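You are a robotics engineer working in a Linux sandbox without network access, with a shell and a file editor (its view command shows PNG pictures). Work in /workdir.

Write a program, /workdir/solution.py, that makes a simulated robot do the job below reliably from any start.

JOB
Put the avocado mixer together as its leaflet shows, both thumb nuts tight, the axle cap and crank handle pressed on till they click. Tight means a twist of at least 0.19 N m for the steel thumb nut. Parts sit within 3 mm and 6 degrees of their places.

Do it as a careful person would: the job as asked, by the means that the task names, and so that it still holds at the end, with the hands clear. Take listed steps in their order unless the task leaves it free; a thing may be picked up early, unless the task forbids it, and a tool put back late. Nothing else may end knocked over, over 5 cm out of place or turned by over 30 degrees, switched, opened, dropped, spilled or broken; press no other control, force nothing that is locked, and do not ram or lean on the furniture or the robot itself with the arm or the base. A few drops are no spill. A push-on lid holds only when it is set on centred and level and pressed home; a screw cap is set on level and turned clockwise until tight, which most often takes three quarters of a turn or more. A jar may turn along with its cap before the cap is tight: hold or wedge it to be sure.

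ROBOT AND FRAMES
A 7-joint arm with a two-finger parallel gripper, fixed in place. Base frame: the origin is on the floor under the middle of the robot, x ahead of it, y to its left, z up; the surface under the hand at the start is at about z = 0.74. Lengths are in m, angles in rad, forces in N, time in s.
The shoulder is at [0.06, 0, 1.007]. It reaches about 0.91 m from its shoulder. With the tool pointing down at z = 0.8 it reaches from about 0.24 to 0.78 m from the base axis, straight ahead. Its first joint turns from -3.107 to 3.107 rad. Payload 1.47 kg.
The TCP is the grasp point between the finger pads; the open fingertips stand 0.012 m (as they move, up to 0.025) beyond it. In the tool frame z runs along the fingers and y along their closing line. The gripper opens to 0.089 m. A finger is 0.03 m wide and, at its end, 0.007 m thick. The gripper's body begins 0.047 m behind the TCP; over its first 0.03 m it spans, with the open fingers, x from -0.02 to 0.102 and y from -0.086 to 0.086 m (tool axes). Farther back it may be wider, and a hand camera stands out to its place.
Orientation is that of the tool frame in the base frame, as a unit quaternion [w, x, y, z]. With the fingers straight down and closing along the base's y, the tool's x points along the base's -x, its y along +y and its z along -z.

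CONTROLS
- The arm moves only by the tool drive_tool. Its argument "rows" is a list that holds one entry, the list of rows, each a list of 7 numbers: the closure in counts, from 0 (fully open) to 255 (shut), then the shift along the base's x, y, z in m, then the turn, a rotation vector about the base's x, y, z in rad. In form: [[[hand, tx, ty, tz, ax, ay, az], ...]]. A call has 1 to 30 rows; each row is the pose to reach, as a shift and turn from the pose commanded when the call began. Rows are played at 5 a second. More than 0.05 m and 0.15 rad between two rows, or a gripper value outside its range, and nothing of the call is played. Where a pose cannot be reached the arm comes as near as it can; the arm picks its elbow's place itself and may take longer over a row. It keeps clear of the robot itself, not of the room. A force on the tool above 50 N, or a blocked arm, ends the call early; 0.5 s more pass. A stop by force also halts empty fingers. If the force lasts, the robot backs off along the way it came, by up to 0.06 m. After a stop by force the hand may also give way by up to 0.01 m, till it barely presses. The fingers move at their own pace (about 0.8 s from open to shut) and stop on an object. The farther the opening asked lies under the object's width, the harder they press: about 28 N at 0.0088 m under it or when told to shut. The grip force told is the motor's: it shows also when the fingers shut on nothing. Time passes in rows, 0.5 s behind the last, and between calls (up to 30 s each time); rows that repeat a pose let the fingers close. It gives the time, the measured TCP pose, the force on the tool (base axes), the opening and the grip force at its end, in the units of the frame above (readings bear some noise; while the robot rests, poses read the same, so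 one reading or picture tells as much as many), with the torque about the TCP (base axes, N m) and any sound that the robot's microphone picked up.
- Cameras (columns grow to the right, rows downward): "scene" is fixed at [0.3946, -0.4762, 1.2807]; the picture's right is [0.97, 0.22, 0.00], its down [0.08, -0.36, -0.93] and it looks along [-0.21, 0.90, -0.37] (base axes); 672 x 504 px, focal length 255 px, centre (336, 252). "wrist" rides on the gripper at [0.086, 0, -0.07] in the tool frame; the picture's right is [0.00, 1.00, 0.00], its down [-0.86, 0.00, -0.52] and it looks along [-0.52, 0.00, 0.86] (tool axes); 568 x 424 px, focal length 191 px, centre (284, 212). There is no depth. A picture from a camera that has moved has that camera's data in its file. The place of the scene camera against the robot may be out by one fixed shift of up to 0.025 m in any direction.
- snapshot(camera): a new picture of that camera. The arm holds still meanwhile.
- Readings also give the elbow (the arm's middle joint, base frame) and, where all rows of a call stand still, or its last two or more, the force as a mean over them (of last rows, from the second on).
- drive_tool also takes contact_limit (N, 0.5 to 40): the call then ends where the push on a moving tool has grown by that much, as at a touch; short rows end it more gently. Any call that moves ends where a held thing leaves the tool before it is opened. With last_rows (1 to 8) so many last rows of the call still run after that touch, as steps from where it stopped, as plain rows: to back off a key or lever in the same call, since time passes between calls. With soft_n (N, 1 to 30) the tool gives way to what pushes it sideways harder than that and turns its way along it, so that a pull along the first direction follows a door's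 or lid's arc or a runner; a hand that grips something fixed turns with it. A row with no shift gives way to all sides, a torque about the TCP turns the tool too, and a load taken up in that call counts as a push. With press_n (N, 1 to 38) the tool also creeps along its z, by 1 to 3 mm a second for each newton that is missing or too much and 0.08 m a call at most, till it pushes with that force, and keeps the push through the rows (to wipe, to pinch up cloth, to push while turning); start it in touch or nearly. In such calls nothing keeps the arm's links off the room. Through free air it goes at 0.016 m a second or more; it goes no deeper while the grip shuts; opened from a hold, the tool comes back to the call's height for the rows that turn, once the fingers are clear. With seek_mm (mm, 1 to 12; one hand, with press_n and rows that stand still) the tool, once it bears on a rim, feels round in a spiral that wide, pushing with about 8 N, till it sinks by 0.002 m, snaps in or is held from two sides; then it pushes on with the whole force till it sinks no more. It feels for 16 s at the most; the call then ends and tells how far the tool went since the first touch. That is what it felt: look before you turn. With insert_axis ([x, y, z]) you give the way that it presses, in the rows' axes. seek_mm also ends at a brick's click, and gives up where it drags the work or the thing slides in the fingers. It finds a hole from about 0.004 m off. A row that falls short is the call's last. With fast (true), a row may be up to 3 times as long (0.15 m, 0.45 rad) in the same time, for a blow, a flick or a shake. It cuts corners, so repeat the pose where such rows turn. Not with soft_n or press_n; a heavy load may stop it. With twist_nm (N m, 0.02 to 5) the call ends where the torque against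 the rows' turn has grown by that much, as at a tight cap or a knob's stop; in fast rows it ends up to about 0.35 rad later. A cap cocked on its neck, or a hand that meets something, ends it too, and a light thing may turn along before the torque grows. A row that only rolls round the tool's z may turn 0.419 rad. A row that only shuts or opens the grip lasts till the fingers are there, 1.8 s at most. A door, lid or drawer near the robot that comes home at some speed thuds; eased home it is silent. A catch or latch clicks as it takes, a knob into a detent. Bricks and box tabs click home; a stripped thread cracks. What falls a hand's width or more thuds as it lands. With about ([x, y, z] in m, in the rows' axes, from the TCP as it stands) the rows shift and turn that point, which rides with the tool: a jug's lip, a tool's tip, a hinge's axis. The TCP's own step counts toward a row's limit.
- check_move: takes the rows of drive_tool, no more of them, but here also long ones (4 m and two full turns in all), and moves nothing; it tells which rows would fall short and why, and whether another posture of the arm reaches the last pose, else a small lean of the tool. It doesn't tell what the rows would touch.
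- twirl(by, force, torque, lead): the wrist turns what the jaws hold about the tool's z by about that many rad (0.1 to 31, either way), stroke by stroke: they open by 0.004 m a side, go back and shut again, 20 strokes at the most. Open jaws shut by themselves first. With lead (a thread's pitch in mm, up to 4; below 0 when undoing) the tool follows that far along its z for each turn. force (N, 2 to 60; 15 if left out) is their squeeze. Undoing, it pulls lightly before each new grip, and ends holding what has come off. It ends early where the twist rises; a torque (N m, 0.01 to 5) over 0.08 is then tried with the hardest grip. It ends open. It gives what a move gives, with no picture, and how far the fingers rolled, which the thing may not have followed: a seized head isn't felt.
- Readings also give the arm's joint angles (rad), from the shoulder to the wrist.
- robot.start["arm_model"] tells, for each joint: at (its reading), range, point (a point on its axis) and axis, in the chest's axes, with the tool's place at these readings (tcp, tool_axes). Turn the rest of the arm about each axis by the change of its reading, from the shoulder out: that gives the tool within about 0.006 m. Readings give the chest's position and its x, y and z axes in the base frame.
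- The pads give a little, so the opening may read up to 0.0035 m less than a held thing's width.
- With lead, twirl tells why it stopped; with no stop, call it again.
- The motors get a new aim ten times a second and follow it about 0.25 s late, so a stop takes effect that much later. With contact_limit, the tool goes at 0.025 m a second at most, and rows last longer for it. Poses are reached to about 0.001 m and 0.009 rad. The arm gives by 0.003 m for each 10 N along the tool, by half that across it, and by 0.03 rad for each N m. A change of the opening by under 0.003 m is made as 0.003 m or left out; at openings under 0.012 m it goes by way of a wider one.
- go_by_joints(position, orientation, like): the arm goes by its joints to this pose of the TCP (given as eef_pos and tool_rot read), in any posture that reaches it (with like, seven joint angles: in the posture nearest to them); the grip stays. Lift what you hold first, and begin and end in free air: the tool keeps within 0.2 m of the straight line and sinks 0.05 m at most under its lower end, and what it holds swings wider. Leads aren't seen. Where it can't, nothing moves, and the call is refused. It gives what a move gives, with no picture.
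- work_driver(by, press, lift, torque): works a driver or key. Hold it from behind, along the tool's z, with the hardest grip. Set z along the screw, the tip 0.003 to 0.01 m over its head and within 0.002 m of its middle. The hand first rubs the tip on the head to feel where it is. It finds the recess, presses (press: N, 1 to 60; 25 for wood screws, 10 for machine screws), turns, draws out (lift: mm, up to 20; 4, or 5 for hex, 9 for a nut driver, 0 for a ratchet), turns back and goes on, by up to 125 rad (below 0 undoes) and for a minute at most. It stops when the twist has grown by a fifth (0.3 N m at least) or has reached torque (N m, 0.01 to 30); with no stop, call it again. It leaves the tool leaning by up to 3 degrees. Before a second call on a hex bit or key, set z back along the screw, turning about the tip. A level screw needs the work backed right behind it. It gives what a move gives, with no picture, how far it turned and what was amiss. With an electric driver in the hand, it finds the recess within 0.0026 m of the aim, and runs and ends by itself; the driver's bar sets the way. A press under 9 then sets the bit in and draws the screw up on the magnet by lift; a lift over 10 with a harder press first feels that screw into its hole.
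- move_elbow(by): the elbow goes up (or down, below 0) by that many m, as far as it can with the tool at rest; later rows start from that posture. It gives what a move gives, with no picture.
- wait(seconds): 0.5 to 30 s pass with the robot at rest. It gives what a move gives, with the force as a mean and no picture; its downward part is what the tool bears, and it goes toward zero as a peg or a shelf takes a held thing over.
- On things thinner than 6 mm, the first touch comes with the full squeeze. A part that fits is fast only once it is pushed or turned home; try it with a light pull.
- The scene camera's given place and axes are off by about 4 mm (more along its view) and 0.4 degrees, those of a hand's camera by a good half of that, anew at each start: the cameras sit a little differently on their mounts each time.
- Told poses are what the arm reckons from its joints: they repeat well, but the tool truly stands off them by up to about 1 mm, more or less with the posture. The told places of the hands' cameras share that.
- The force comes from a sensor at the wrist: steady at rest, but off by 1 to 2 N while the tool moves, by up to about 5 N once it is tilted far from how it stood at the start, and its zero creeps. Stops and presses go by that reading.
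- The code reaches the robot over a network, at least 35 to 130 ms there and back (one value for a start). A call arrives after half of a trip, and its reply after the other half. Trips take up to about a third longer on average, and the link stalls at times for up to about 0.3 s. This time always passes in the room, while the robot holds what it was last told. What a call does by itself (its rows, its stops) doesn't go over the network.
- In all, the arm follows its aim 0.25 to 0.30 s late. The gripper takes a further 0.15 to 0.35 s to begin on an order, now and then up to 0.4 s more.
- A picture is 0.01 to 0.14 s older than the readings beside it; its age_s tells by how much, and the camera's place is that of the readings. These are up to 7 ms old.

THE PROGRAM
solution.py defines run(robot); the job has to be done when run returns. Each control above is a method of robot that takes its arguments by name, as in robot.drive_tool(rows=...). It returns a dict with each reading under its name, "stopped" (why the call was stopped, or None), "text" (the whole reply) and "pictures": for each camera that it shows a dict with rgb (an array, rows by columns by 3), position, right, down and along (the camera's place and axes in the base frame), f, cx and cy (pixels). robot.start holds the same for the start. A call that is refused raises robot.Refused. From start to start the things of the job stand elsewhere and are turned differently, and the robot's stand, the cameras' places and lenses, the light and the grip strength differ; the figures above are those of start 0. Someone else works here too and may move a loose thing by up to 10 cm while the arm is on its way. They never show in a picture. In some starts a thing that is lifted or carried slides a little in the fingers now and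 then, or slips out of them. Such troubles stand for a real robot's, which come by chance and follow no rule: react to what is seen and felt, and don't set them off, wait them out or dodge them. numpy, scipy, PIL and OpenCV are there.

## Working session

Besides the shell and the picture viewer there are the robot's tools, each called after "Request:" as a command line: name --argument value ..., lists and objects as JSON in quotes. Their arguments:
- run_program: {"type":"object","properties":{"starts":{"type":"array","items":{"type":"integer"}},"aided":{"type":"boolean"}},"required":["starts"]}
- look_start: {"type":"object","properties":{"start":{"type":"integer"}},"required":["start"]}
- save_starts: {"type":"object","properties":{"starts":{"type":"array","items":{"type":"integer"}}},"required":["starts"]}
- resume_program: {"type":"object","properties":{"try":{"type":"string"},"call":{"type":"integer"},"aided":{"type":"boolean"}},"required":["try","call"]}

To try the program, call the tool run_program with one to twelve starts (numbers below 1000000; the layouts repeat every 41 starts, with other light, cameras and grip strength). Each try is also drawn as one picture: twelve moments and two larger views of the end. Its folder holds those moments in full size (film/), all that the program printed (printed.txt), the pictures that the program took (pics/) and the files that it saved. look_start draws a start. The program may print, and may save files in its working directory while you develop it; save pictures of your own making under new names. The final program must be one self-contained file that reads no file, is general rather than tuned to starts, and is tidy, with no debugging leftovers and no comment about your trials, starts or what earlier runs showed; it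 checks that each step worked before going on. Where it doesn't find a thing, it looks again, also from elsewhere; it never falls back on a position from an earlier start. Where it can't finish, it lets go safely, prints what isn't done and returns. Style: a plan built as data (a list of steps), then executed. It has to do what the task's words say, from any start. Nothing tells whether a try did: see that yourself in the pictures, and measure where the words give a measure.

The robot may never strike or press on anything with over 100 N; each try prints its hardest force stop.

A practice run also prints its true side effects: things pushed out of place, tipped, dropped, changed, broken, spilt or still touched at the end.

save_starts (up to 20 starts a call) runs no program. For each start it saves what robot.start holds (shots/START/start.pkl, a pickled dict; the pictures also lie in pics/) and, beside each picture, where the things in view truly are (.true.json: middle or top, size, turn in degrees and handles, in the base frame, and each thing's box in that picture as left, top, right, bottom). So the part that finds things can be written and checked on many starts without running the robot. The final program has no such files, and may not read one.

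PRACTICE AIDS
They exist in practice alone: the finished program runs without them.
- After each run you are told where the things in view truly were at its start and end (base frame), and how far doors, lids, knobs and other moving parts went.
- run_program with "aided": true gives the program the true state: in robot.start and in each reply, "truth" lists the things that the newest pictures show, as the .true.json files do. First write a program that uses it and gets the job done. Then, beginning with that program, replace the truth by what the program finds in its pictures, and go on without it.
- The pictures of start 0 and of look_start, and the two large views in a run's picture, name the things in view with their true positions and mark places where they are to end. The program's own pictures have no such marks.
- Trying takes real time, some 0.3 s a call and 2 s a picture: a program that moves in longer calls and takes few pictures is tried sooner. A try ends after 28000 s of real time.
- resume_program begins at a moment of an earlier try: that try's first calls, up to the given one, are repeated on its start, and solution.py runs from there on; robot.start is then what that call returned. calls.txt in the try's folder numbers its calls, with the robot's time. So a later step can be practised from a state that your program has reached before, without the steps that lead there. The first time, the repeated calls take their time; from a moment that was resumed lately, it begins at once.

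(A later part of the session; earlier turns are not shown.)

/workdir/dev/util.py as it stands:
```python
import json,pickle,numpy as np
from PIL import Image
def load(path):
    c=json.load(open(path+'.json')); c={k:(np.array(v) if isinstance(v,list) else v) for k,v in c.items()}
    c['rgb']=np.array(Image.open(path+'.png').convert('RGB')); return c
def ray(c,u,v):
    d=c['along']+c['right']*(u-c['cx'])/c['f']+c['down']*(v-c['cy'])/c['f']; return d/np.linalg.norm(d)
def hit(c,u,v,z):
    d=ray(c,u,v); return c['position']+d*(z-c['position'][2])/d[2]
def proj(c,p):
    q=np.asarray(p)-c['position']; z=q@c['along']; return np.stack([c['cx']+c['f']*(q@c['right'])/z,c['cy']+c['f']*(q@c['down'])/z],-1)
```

View /tmp/a.png

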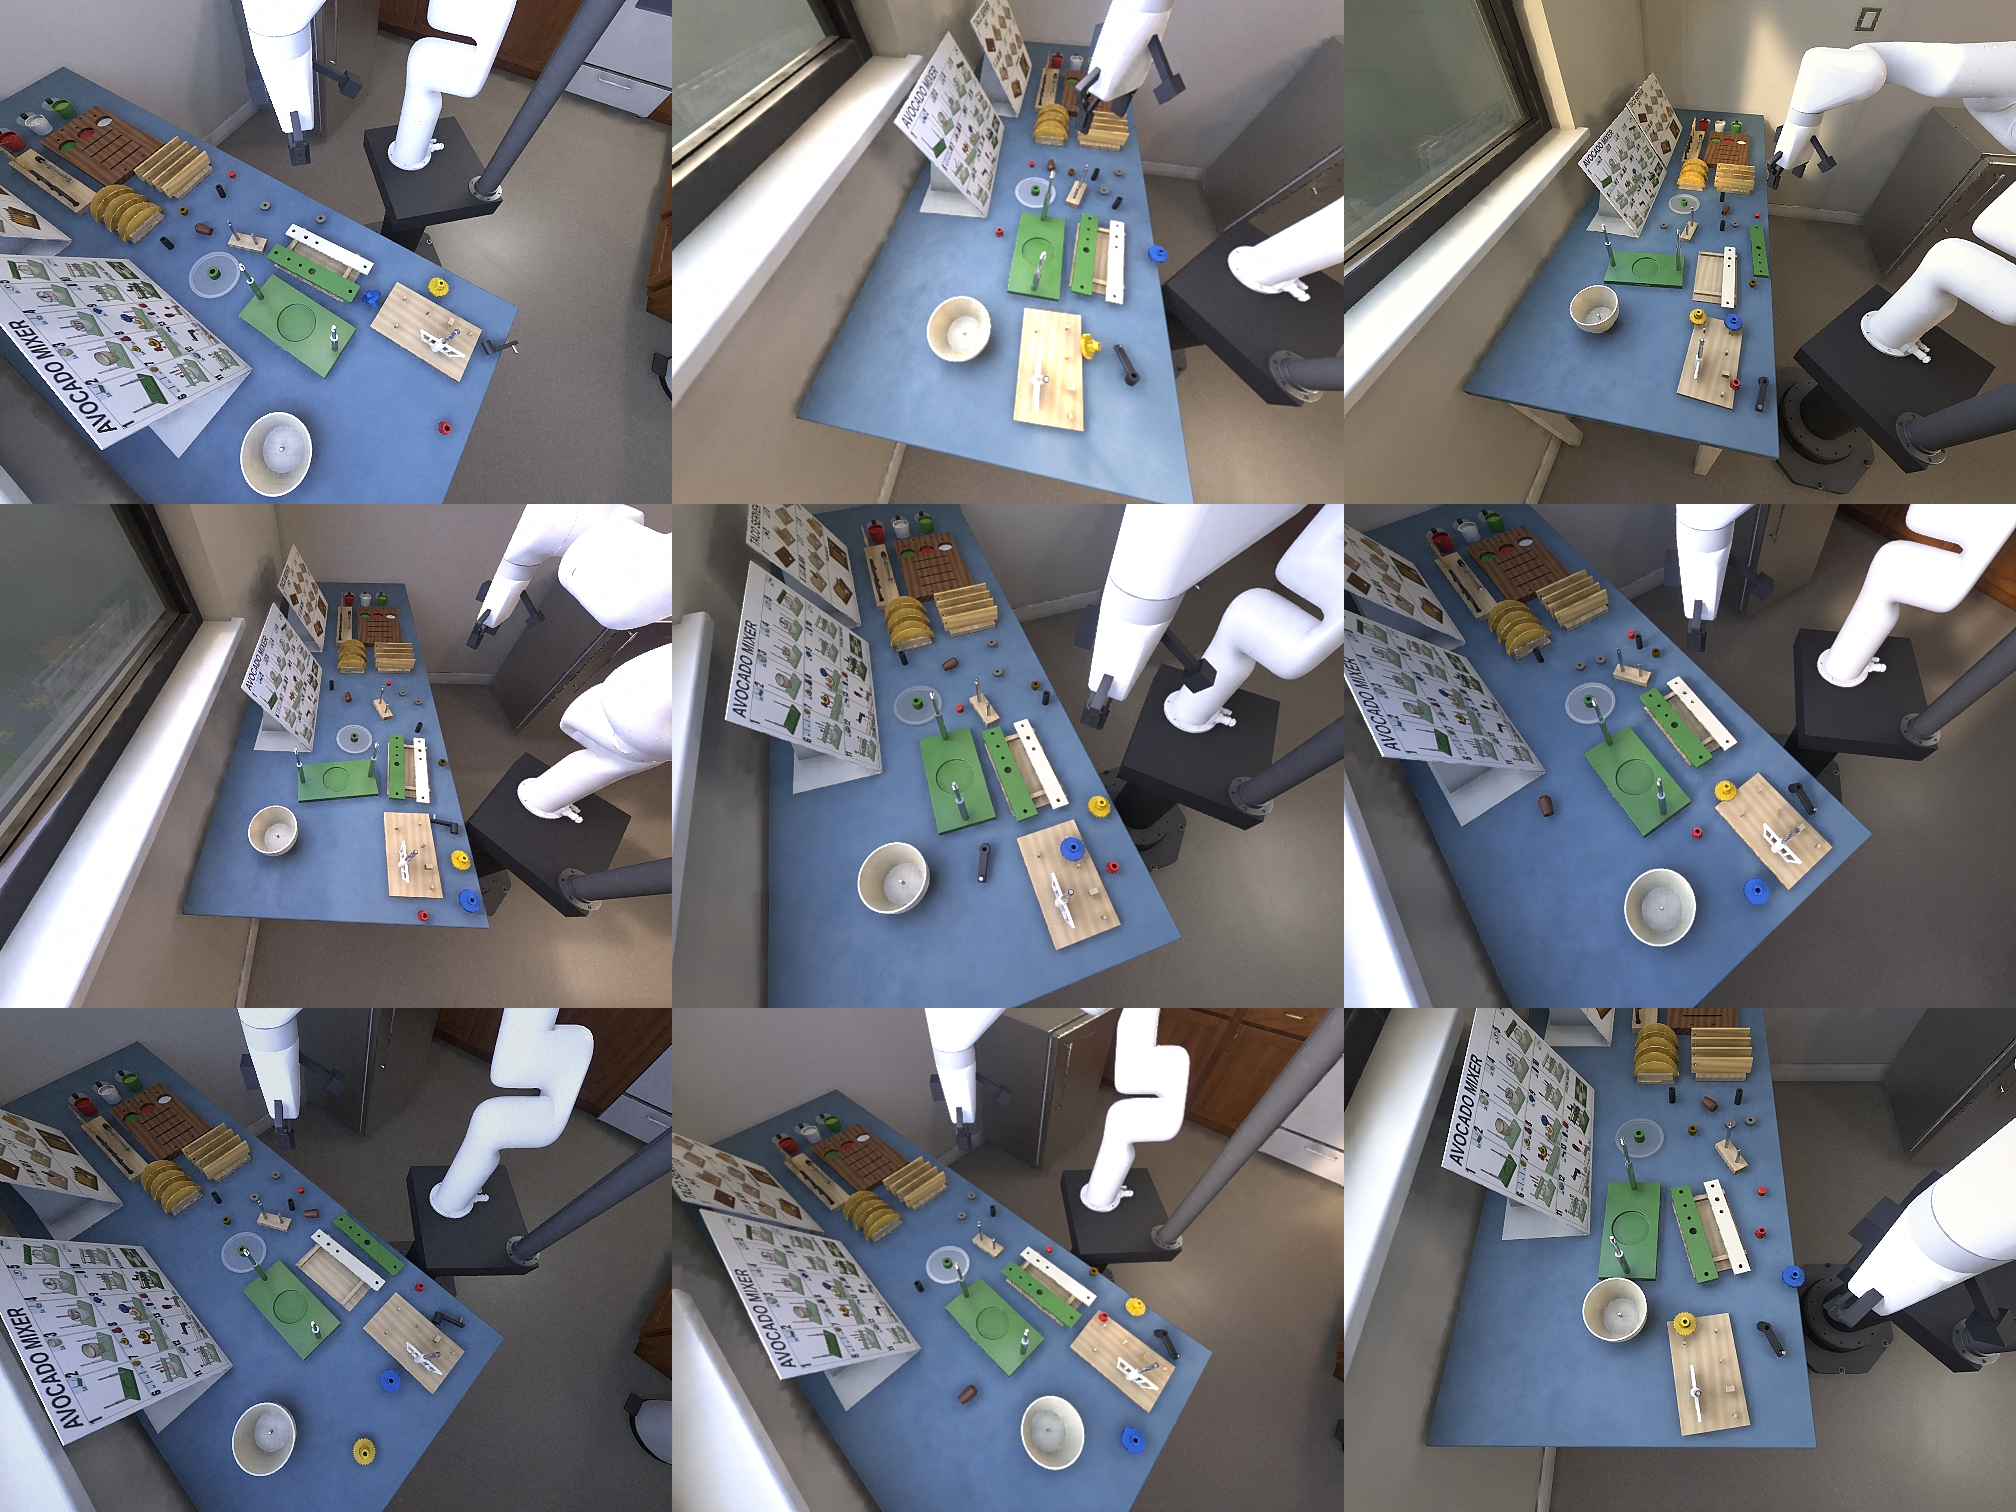

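View /tmp/b.png

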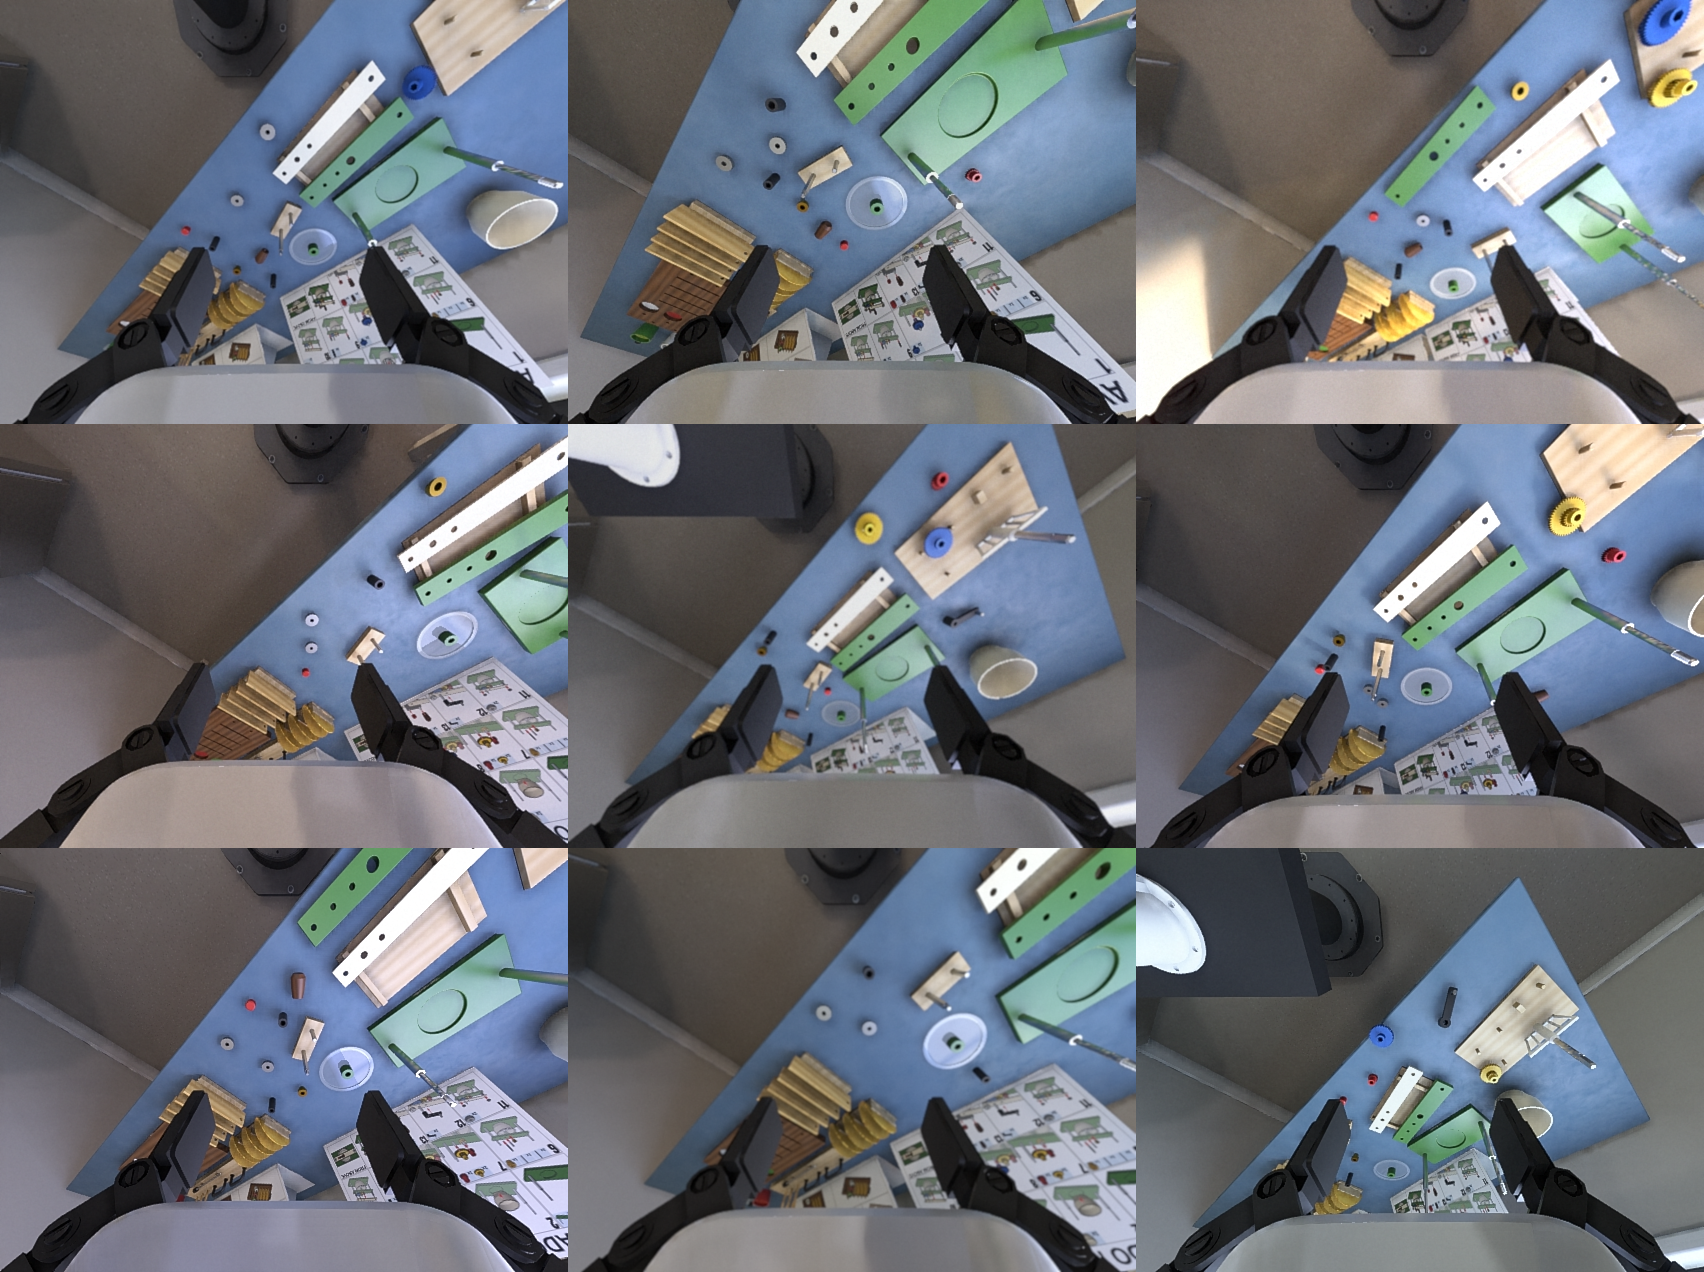

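```bash
cd /workdir/dev; python3 -c "
from util import *
c=load('../shots/0/pics/000_scene')
Image.fromarray(c['rgb']).crop((400,200,672,400)).resize((1088,800),Image.LANCZOS).save('/tmp/a.png')
"
```

```text
(no output)
```

View /tmp/a.png

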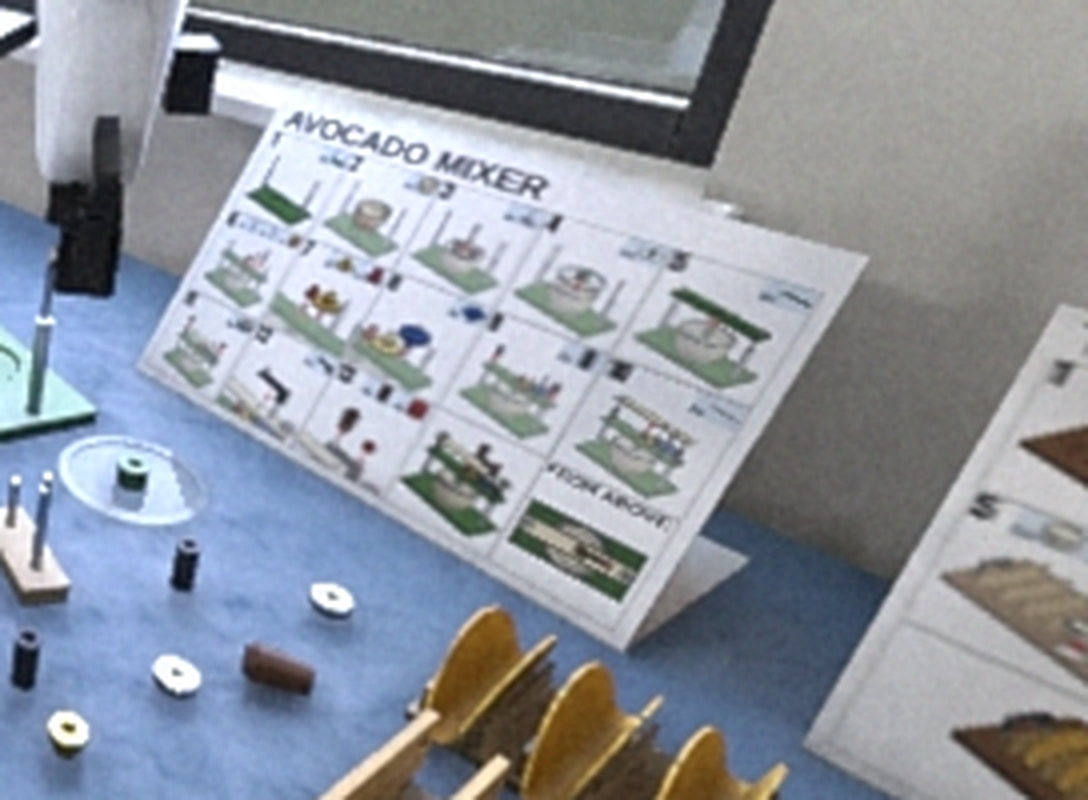

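```bash
cd /workdir/dev; python3 -c "
from util import *
c=load('../shots/0/pics/000_scene')
f=lambda u,v:(u/4+400,v/4+200)
BL=hit(c,*f(137,368),.74);BR=hit(c,*f(625,650),.74)
print(BL,BR,np.linalg.norm(BL-BR))
e=(BR-BL)/np.linalg.norm(BR-BL)
for P,q in((BL,(280,103)),(BR,(868,257))):
    d=ray(c,*f(*q)); t=((P-c['position'])@e)/(d@e); print(c['position']+t*d, c['position']+t*d-P)
"
cat > /workdir/dev/motion0.py <<'E'
import numpy as np, pickle
from scipy.spatial.transform import Rotation as Rot
from PIL import Image
def qrot(q): return Rot.from_quat([q[1],q[2],q[3],q[0]]).as_matrix()
def rotq(R):
    q=Rot.from_matrix(R).as_quat(); return [float(q[3]),float(q[0]),float(q[1]),float(q[2])]
CAM=np.array([0.086,0,-0.07])
CR=np.array([[0,1,0],[-0.856,0,-0.517],[-0.517,0,0.856]]).T
class Arm:
    def __init__(s,r):
        s.r=r; s.last=r.start; s.p=np.array(r.start['eef_pos']); s.R=qrot(r.start['tool_rot']); s.g=0
    def go(s,p,R=None,g=None,step=0.045,**k):
        R=s.R if R is None else R; g=s.g if g is None else g
        d=np.array(p)-s.p; w=Rot.from_matrix(R@s.R.T).as_rotvec()
        n=int(max(1,np.ceil(np.linalg.norm(d)/step),np.ceil(np.linalg.norm(w)/0.14)))
        rows=[[g,*map(float,d*i/n),*map(float,w*i/n)] for i in range(1,n+1)]
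        o=s.r.drive_tool(rows=[rows],**k); s.last=o; s.g=g
        s.p=np.array(p,float); s.R=R
        if o['stopped'] or np.linalg.norm(np.array(o['eef_pos'])-s.p)>0.003:
            print('short',o['text']); s.p=np.array(o['eef_pos']); s.R=qrot(o['tool_rot'])
        return o
E
cd /workdir; cat dev/motion0.py - > solution.py <<'E'
def run(robot):
    a=Arm(robot)
    BL=np.array([0.555,0.41,0.74]); BR=np.array([0.85,0.11,0.74])
    print(robot.check_move(rows=[[[0,0,0,0.05,0,0,0]]]))
    o=a.go(a.p+[0,0,0.05]); print(o.keys()); print(o['text'])
    o=robot.snapshot(camera='wrist'); print(o.keys()); print(o['text'])
E
```

```text
[0.58422225 0.49633742 0.74      ] [0.86262082 0.17885107 0.74      ] 0.42225980054230555
[0.69447892 0.59301968 0.99991278] [0.11025667 0.09668226 0.25991278]
[0.97321944 0.27583319 1.00301958] [0.11059862 0.09698211 0.26301958]
```

Request:
run_program --starts '[0]' --aided true

```text
start 0: the program ran to its end; ended at 1 s after 3 calls; force stops 0; side effects: none; picture: runs/003_start0/film.png
truly, at the start (base frame, m): mixer stand middle [0.415, 0.445, 0.831], turned -59.0 degrees; mixer bowl middle [0.3, 0.689, 0.778], turned 84.0 degrees; splash guard middle [0.546, 0.288, 0.751], turned -46.0 degrees; mashing paddle middle [0.108, 0.57, 0.82], turned -39.0 degrees; gear deck middle [0.331, 0.338, 0.761], turned -46.0 degrees; top plate middle [0.277, 0.287, 0.758], turned -46.0 degrees; short axle middle [0.444, 0.193, 0.772], turned -69.0 degrees; crank axle middle [0.462, 0.149, 0.791], turned -69.0 degrees; brass bushing middle [0.477, 0.007, 0.749], turned -86.0 degrees; double gear middle [0.164, 0.292, 0.758], turned -137.0 degrees; drive gear middle [0.352, 0.108, 0.758], turned 41.0 degrees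; spacer sleeve middle [0.452, 0.055, 0.759], turned -12.0 degrees; spacer sleeve middle [0.568, 0.172, 0.759], turned 130.0 degrees; crank arm middle [-0.043, 0.499, 0.755], turned -127.0 degrees; steel thumb nut middle [0.667, 0.169, 0.747], turned -121.0 degrees; steel thumb nut middle [0.549, 0.071, 0.747], turned -136.0 degrees
truly, at the end (base frame, m): mixer stand middle [0.415, 0.445, 0.831], turned -59.0 degrees; mixer bowl middle [0.3, 0.689, 0.778], turned 84.0 degrees; splash guard middle [0.546, 0.288, 0.751], turned -46.0 degrees; mashing paddle middle [0.108, 0.57, 0.82], turned -39.0 degrees; gear deck middle [0.331, 0.338, 0.761], turned -46.0 degrees; top plate middle [0.277, 0.287, 0.758], turned -46.0 degrees; short axle middle [0.444, 0.193, 0.772], turned -69.0 degrees; crank axle middle [0.462, 0.149, 0.791], turned -69.0 degrees; brass bushing middle [0.477, 0.007, 0.749], turned -86.0 degrees; double gear middle [0.164, 0.292, 0.758], turned -137.0 degrees; drive gear middle [0.352, 0.108, 0.758], turned 41.0 degrees; spacer sleeve middle [0.452, 0.055, 0.759], turned -12.0 degrees; spacer sleeve middle [0.568, 0.172, 0.759], turned 130.0 degrees; crank arm middle [-0.043, 0.499, 0.755], turned -127.0 degrees; steel thumb nut middle [0.667, 0.169, 0.747], turned -121.0 degrees; steel thumb nut middle [0.549, 0.071, 0.747], turned -136.0 degrees
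e': 'gear deck', 'centre': [0.331, 0.338, 0.761], 'size': [0.228, 0.044, 0.012], 'yaw': -46.0, 'tilt': 0, 'foot_top_z': [0.755, 0.767]}, {'name': 'top plate', 'centre': [0.277, 0.287, 0.758], 'size': [0.228, 0.034, 0.006], 'yaw': -46.0, 'tilt': 0, 'foot_top_z': [0.755, 0.761]}, {'name': 'short axle', 'centre': [0.444, 0.193, 0.772], 'size': [0.008, 0.008, 0.053], 'yaw': -69.0, 'tilt': 0, 'foot_top_z': [0.746, 0.799]}, {'name': 'crank axle', 'centre': [0.462, 0.149, 0.791], 'size': [0.009, 0.01, 0.091], 'yaw': -69.0, 'tilt': 0, 'foot_top_z': [0.746, 0.837]}, {'name': 'brass bushing', 'centre': [0.477, 0.007, 0.749], 'size': [0.022, 0.022, 0.018], 'yaw': -86.0, 'tilt': 0, 'foot_top_z': [0.74, 0.758]}, {'name': 'double gear', 'centre': [0.164, 0.292, 0.758], 'size': [0.043, 0.043, 0.036], 'yaw': -137.0, 'tilt': 0, 'foot_top_z': [0.74, 0.776]}, {'name': 'drive gear', 'centre': [0.352, 0.108, 0.758], 'size': [0.042, 0.043, 0.036], 'yaw': 41.0, 'tilt': 0, 'foot_top_z': [0.74, 0.777]}, {'name': 'spacer sleeve', 'centre': [0.452, 0.055, 0.759], 'size': [0.017, 0.017, 0.038], 'yaw': -12.0, 'tilt': 0, 'foot_top_z': [0.74, 0.778]}, {'name': 'spacer sleeve', 'centre': [0.568, 0.172, 0.759], 'size': [0.017, 0.017, 0.038], 'yaw': 130.0, 'tilt': 0, 'foot_top_z': [0.74, 0.778]}, {'name': 'crank arm', 'centre': [-0.043, 0.499, 0.755], 'size': [0.072, 0.02, 0.042], 'yaw': -127.0, 'tilt': 19, 'foot_top_z': [0.723, 0.786]}, {'name': 'steel thumb nut', 'centre': [0.667, 0.169, 0.747], 'size': [0.026, 0.026, 0.013], 'yaw': -121.0, 'tilt': 0, 'foot_top_z': [0.74, 0.753]}, {'name': 'steel thumb nut', 'centre': [0.549, 0.071, 0.747], 'size': [0.026, 0.026, 0.013], 'yaw': -136.0, 'tilt': 0, 'foot_top_z': [0.74, 0.753]}], 'pictures': {}}
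dict_keys(['stopped', 'text', 'time_s', 'eef_pos', 'tool_rot', 'wrist_force', 'ft_torque', 'gripper_width', 'gripper_force', 'joint angles', 'elbow', "joints allow a turn about the tool's z of", 'chest position', 'chest axes', 'truth', 'pictures'])
time_s: 1.1
eef_pos: [0.4538, 0.0893, 1.0943]
tool_rot: [0.001, 0.0, 1.0, 0.001]
wrist_force: [-0.3, 0.3, -0.1]
ft_torque: [-0.04, -0.05, 0.0]
gripper_width: 0.0888
gripper_force: 0.1
joint angles: [1.646, -0.661, -1.002, 1.902, -0.545, 1.625, -2.421]
elbow: [0.116, -0.1539, 1.255]
joints allow a turn about the tool's z of: [5.934, -1.222]
chest position: [-0.0, -0.0, 1.0072]
chest axes: [[1.0, 0.0, 0.0], [0.0, 1.0, 0.0], [0.0, 0.0, 1.0]]
dict_keys(['stopped', 'text', 'taken', 'truth', 'pictures'])
taken
```

```bash
cd /workdir; cat dev/motion0.py - > solution.py <<'E'
def run(robot):
    a=Arm(robot)
    BL=np.array([0.584,0.496,0.74]); BR=np.array([0.863,0.179,0.74]); U=np.array([0.110,0.097,0.261])
    e=(BR-BL)/np.linalg.norm(BR-BL); n=np.cross(e,U); n/=np.linalg.norm(n)
    h=-np.array([n[0],n[1],0]); h/=np.linalg.norm(h); up=np.array([0,0,1.])
    t=np.radians(28)
    z=h*np.sin(t)-up*np.cos(t); x=-h*np.cos(t)-up*np.sin(t); R=np.array([x,np.cross(z,x),z]).T
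    a.go(a.p+[0,0,0.03])
    for v,us in ((0.80,(0.12,0.37,0.63,0.88)),(0.55,(0.88,0.63,0.37,0.15)),(0.30,(0.37,0.63,0.88))):
        if v==0.30: a.go(BL+(BR-BL)*0.37+U*0.55+n*0.04,R)
        for u in us:
            a.go(BL+(BR-BL)*u+U*v+n*0.04,R)
            robot.snapshot(camera='wrist')
    a.go(a.p+[0,0,0.15])
E
```

```text
(no output)
```

Request:
run_program --starts '[0]'

```text
start 0: the program ran to its end; ended at 21 s after 25 calls; force stops 0; side effects: none; picture: runs/004_start0/film.png
truly, at the start (base frame, m): mixer stand middle [0.415, 0.445, 0.831], turned -59.0 degrees; mixer bowl middle [0.3, 0.689, 0.778], turned 84.0 degrees; splash guard middle [0.546, 0.288, 0.751], turned -46.0 degrees; mashing paddle middle [0.108, 0.57, 0.82], turned -39.0 degrees; gear deck middle [0.331, 0.338, 0.761], turned -46.0 degrees; top plate middle [0.277, 0.287, 0.758], turned -46.0 degrees; short axle middle [0.444, 0.193, 0.772], turned -69.0 degrees; crank axle middle [0.462, 0.149, 0.791], turned -69.0 degrees; brass bushing middle [0.477, 0.007, 0.749], turned -86.0 degrees; double gear middle [0.164, 0.292, 0.758], turned -137.0 degrees; drive gear middle [0.352, 0.108, 0.758], turned 41.0 degrees; spacer sleeve middle [0.452, 0.055, 0.759], turned -12.0 degrees; spacer sleeve middle [0.568, 0.172, 0.759], turned 130.0 degrees; crank arm middle [-0.043, 0.499, 0.755], turned -127.0 degrees; steel thumb nut middle [0.667, 0.169, 0.747], turned -121.0 degrees; steel thumb nut middle [0.549, 0.071, 0.747], turned -136.0 degrees
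truly, at the end (base frame, m): mixer stand middle [0.415, 0.445, 0.831], turned -59.0 degrees; mixer bowl middle [0.3, 0.689, 0.778], turned 84.0 degrees; mashing paddle middle [0.108, 0.57, 0.82], turned -39.0 degrees; top plate middle [0.277, 0.287, 0.758], turned -46.0 degrees; brass bushing middle [0.477, 0.007, 0.749], turned -86.0 degrees; drive gear middle [0.352, 0.108, 0.758], turned 41.0 degrees; spacer sleeve middle [0.452, 0.055, 0.759], turned -12.0 degrees; spacer sleeve middle [0.568, 0.172, 0.759], turned 130.0 degrees; steel thumb nut middle [0.667, 0.169, 0.747], turned -121.0 degrees; steel thumb nut middle [0.549, 0.071, 0.747], turned -136.0 degrees; axle cap middle [0.249, 0.202, 0.747], turned -19.0 degrees; crank handle middle [0.613, 0.09, 0.752], turned -12.0 degrees; avocado mixer leaflet middle [0.783, 0.391, 0.873], turned -49.0 degrees; taco shell middle [0.737, 0.1, 0.775], turned -45.0 degrees; taco shell middle [0.776, 0.062, 0.775], turned -45.0 degrees; shell holder middle [0.776, 0.062, 0.754], turned -45.0 degrees
about the tool's z of: [6.109, 0.0]
chest position: [-0.0, -0.0, 1.0072]
chest axes: [[1.0, 0.0, 0.0], [0.0, 1.0, 0.0], [0.0, 0.0, 1.0]]
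short time_s: 10.4
eef_pos: [0.7628, 0.4026, 0.9603]
tool_rot: [0.233, -0.339, 0.908, 0.085]
wrist_force: [-0.6, 1.2, 1.0]
ft_torque: [-0.21, -0.02, -0.1]
gripper_width: 0.0888
gripper_force: 0.0
joint angles: [0.152, 1.367, 1.614, 0.623, -1.525, 1.264, -3.067]
elbow: [0.3348, 0.095, 1.069]
out of reach, approached as far as the arm can: row 1 (row 1: joint 7 at its end (1 is at the shoulder); short by 0.022 m and 0.0 rad)
joints allow a turn about the tool's z of: [6.109, 0.0]
chest position: [-0.0, -0.0, 1.0072]
chest axes: [[1.0, 0.0, 0.0], [0.0, 1.0, 0.0], [0.0, 0.0, 1.0]]
short time_s: 11.6
eef_pos: [0.7761, 0.3682, 0.9345]
tool_rot: [0.233, -0.339, 0.908, 0.085]
wrist_force: [-1.0, 2.0, 0.6]
ft_torque: [-0.31, -0.1, -0.16]
gripper_width: 0.0888
gripper_force: 0.0
joint angles: [0.012, 1.4, 1.599, 0.77, -1.513, 1.215, -3.06]
elbow: [0.348, 0.056, 1.058]
out of reach, approached as far as the arm can: row 2 (row 2: joint 7 at its end (1 is at the shoulder); short by 0.021 m and 0.0 rad)
joints allow a turn about the tool's z of: [6.109, 0.0]
chest position: [-0.0, -0.0, 1.0072]
chest axes: [[1.0, -0.0001, 0.0], [0.0001, 1.0, 0.0], [0.0, 0.0, 1.0]]
short time_s: 19.8
eef_pos: [0.7851, 0.2814, 0.8381]
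tool_rot: [0.224, -0.342, 0.908, 0.087]
wrist_force: [-0.3, 0.9, 1.1]
ft_torque: [-0.22, 0.03, -0.08]
gripper_width: 0.0888
gripper_force: 0.2
joint angles: [-0.284, 1.548, 1.578, 1.072, -1.585, 1.103, -3.067]
elbow: [0.3559, -0.0321, 1.0139]
out of reach, approached as far as the arm can: row 1 (row 1: joint 7 at its end (1 is at the shoulder); short by 0.007 m and 0.0 rad)
joints allow a turn about the tool's z of: [6.109, 0.0]
chest position: [-0.0, -0.0001, 1.0072]
chest axes: [[1.0, 0.0, 0.0], [0.0, 1.0, 0.0001], [0.0, -0.0001, 1.0]]
short time_s: 20.6
eef_pos: [0.7844, 0.2816, 0.866]
tool_rot: [0.226, -0.339, 0.909, 0.085]
wrist_force: [-0.6, 0.9, 0.5]
ft_torque: [-0.17, -0.03, -0.09]
gripper_width: 0.0888
gripper_force: 0.1
joint angles: [-0.284, 1.522, 1.621, 1.075, -1.592, 1.15, -3.056]
elbow: [0.355, -0.0318, 1.0237]
out of reach, approached as far as the arm can: row 1 (row 1: joint 7 at its end (1 is at the shoulder); short by 0.008 m and 0.0 rad)
joints allow a turn about the tool's z of: [6.109, 0.0]
chest position: [0.0001, -0.0, 1.0072]
chest axes: [[1.0, 0.0, -0.0001], [0.0, 1.0, 0.0], [0.0001, 0.0, 1.0]]
```

```bash
cd /workdir/dev; ls ../runs/004_start0 ../runs/004_start0/pics; python3 -c "
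from util import *
import glob
fs=sorted(glob.glob('../runs/004_start0/pics/*wrist.png'))[1:]
W=Image.new('RGB',(568*3,424*4))
for i,f in enumerate(fs): W.paste(Image.open(f).rotate(180),(568*(i%3),424*(i//3)))
W.save('/tmp/a.png')
"
```

```text
../runs/004_start0:
calls.txt
film
film.png
pics
printed.txt
solution.py

../runs/004_start0/pics:
000_scene.json
000_scene.png
000_wrist.json
000_wrist.png
004_wrist.json
004_wrist.png
006_wrist.json
006_wrist.png
008_wrist.json
008_wrist.png
010_wrist.json
010_wrist.png
012_wrist.json
012_wrist.png
015_wrist.json
015_wrist.png
017_wrist.json
017_wrist.png
019_wrist.json
019_wrist.png
023_wrist.json
023_wrist.png
025_wrist.json
025_wrist.png
027_wrist.json
027_wrist.png
```

View /tmp/a.png

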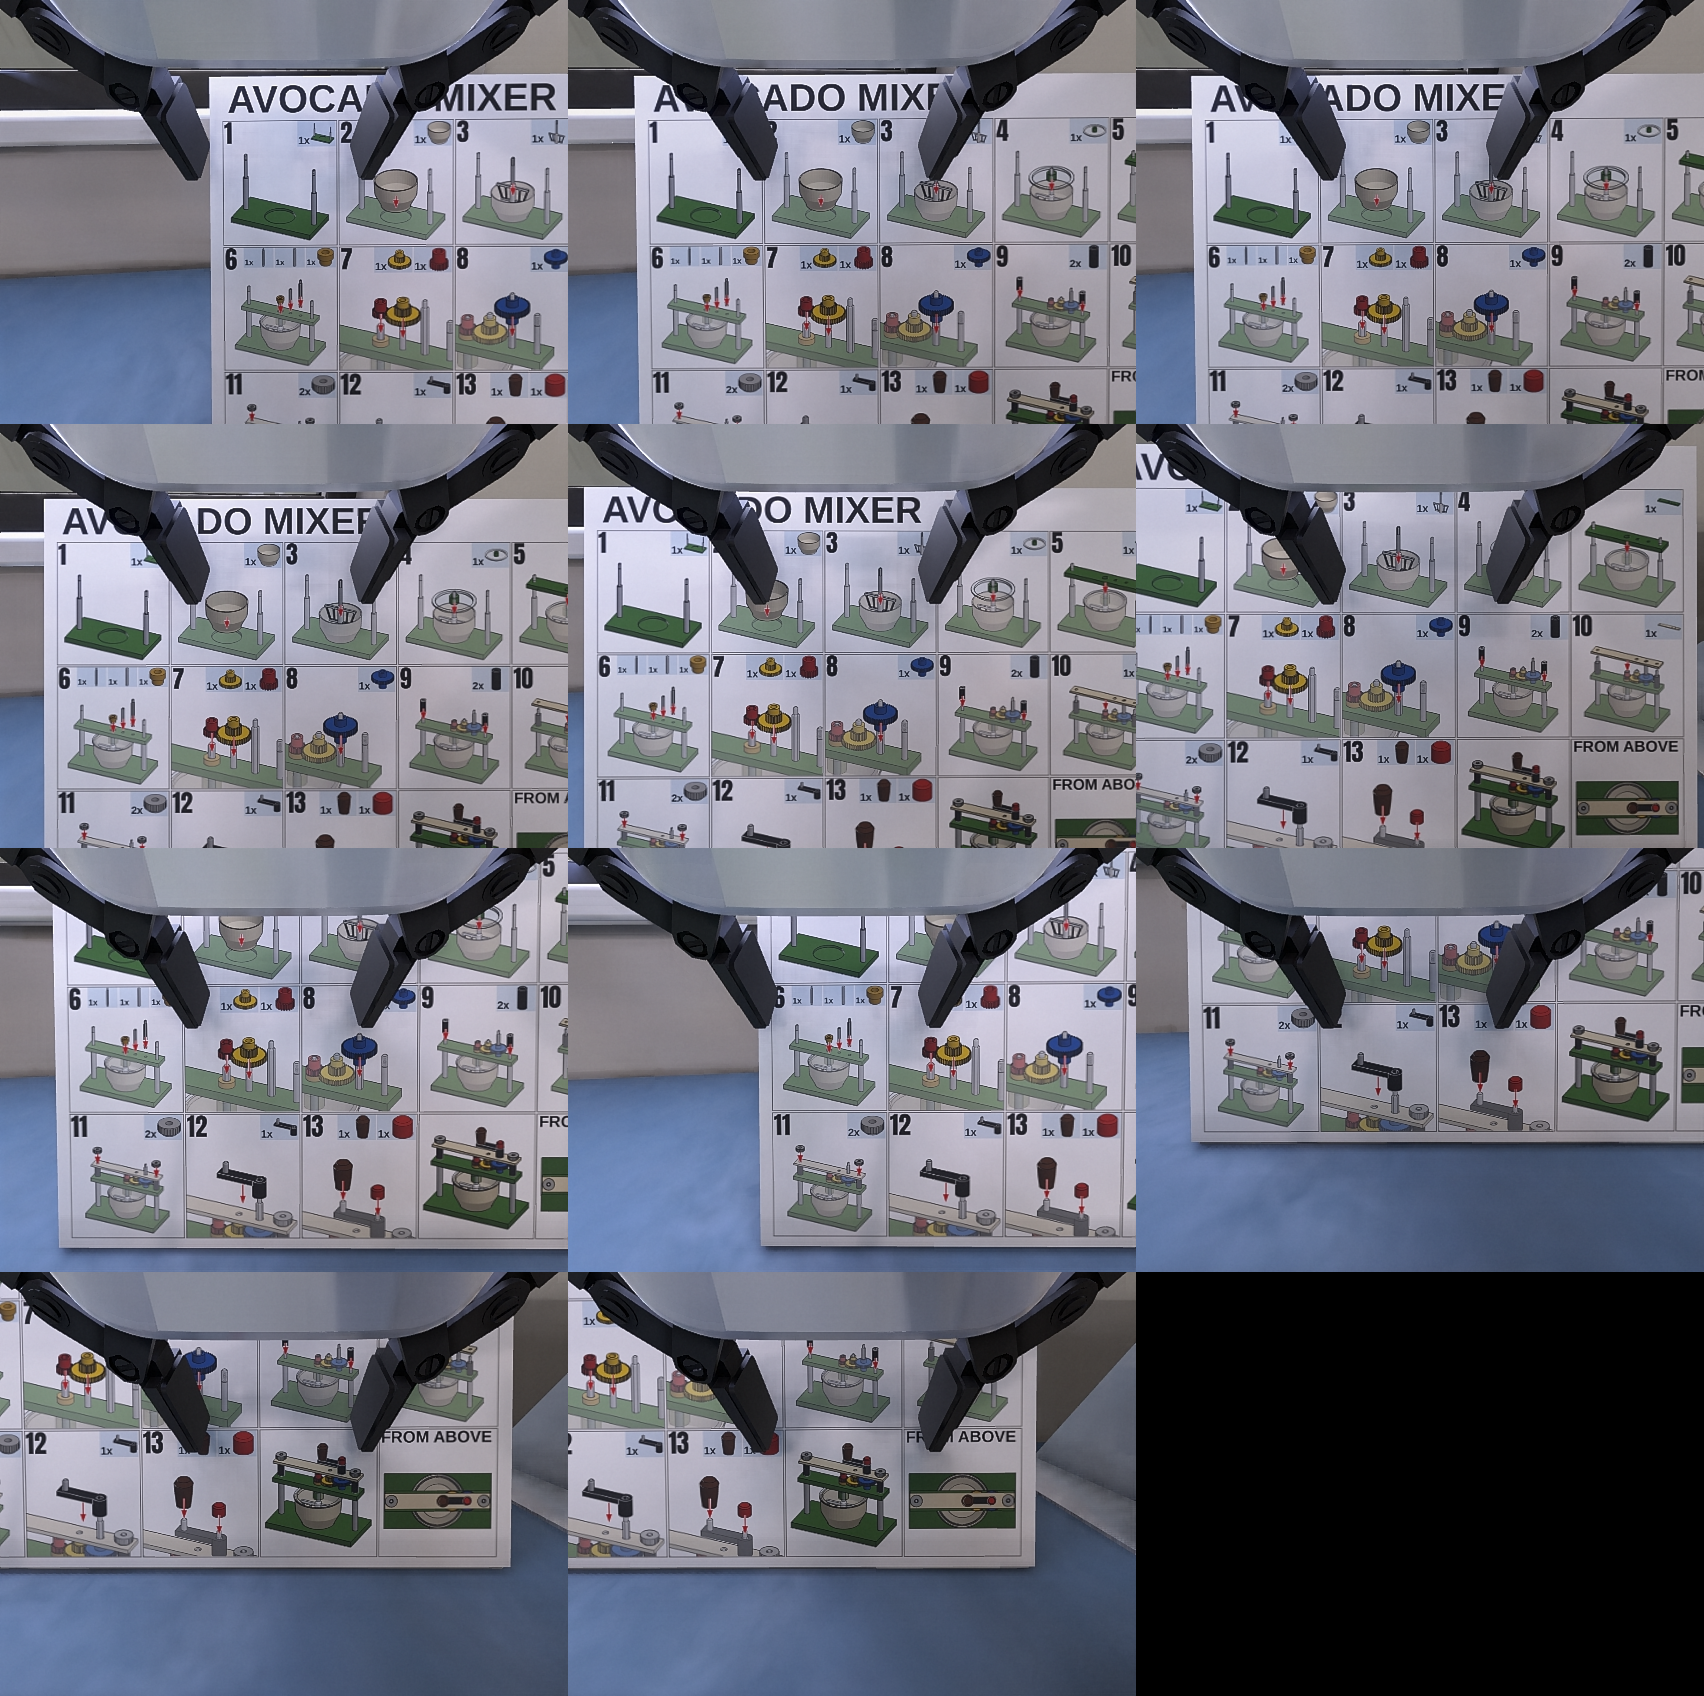

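```bash
cd /workdir/dev; cat > leaf.py <<'E'
from util import *
import glob,cv2
fs=sorted(glob.glob('../runs/004_start0/pics/*wrist.png'))[1:]
ims=[np.array(Image.open(f).convert('RGB').rotate(180)) for f in fs]
S=3
BL=np.array([0.584,0.496,0.74]); BR=np.array([0.863,0.179,0.74]); U=np.array([0.110,0.097,0.261])
out=[]
for f in fs:
    c=load(f[:-4])
    W,H=1900,1350
    u,v=np.meshgrid(np.linspace(-.02,1.02,W),np.linspace(1.02,-.02,H))
    P=BL+u[...,None]*(BR-BL)+v[...,None]*U
    q=proj(c,P).astype(np.float32)
    im=cv2.remap(c['rgb'],q[...,0]-.5,q[...,1]-.5,cv2.INTER_LANCZOS4)
    m=(q[...,0]>3)&(q[...,0]<565)&(q[...,1]>3)&(q[...,1]<240)
    out.append((im,m))
ref=None
a=out[3][0].copy()
Image.fromarray(out[3][0][150:950,0:1500]).save('/tmp/a.png')
Image.fromarray(out[6][0][530:1350,0:1500]).save('/tmp/b.png')
Image.fromarray(np.vstack([out[5][0][150:950,1100:1900],out[9][0][930:1350,1100:1900]])).save('/tmp/c.png')
E
python3 leaf.py
```

```text
(no output)
```

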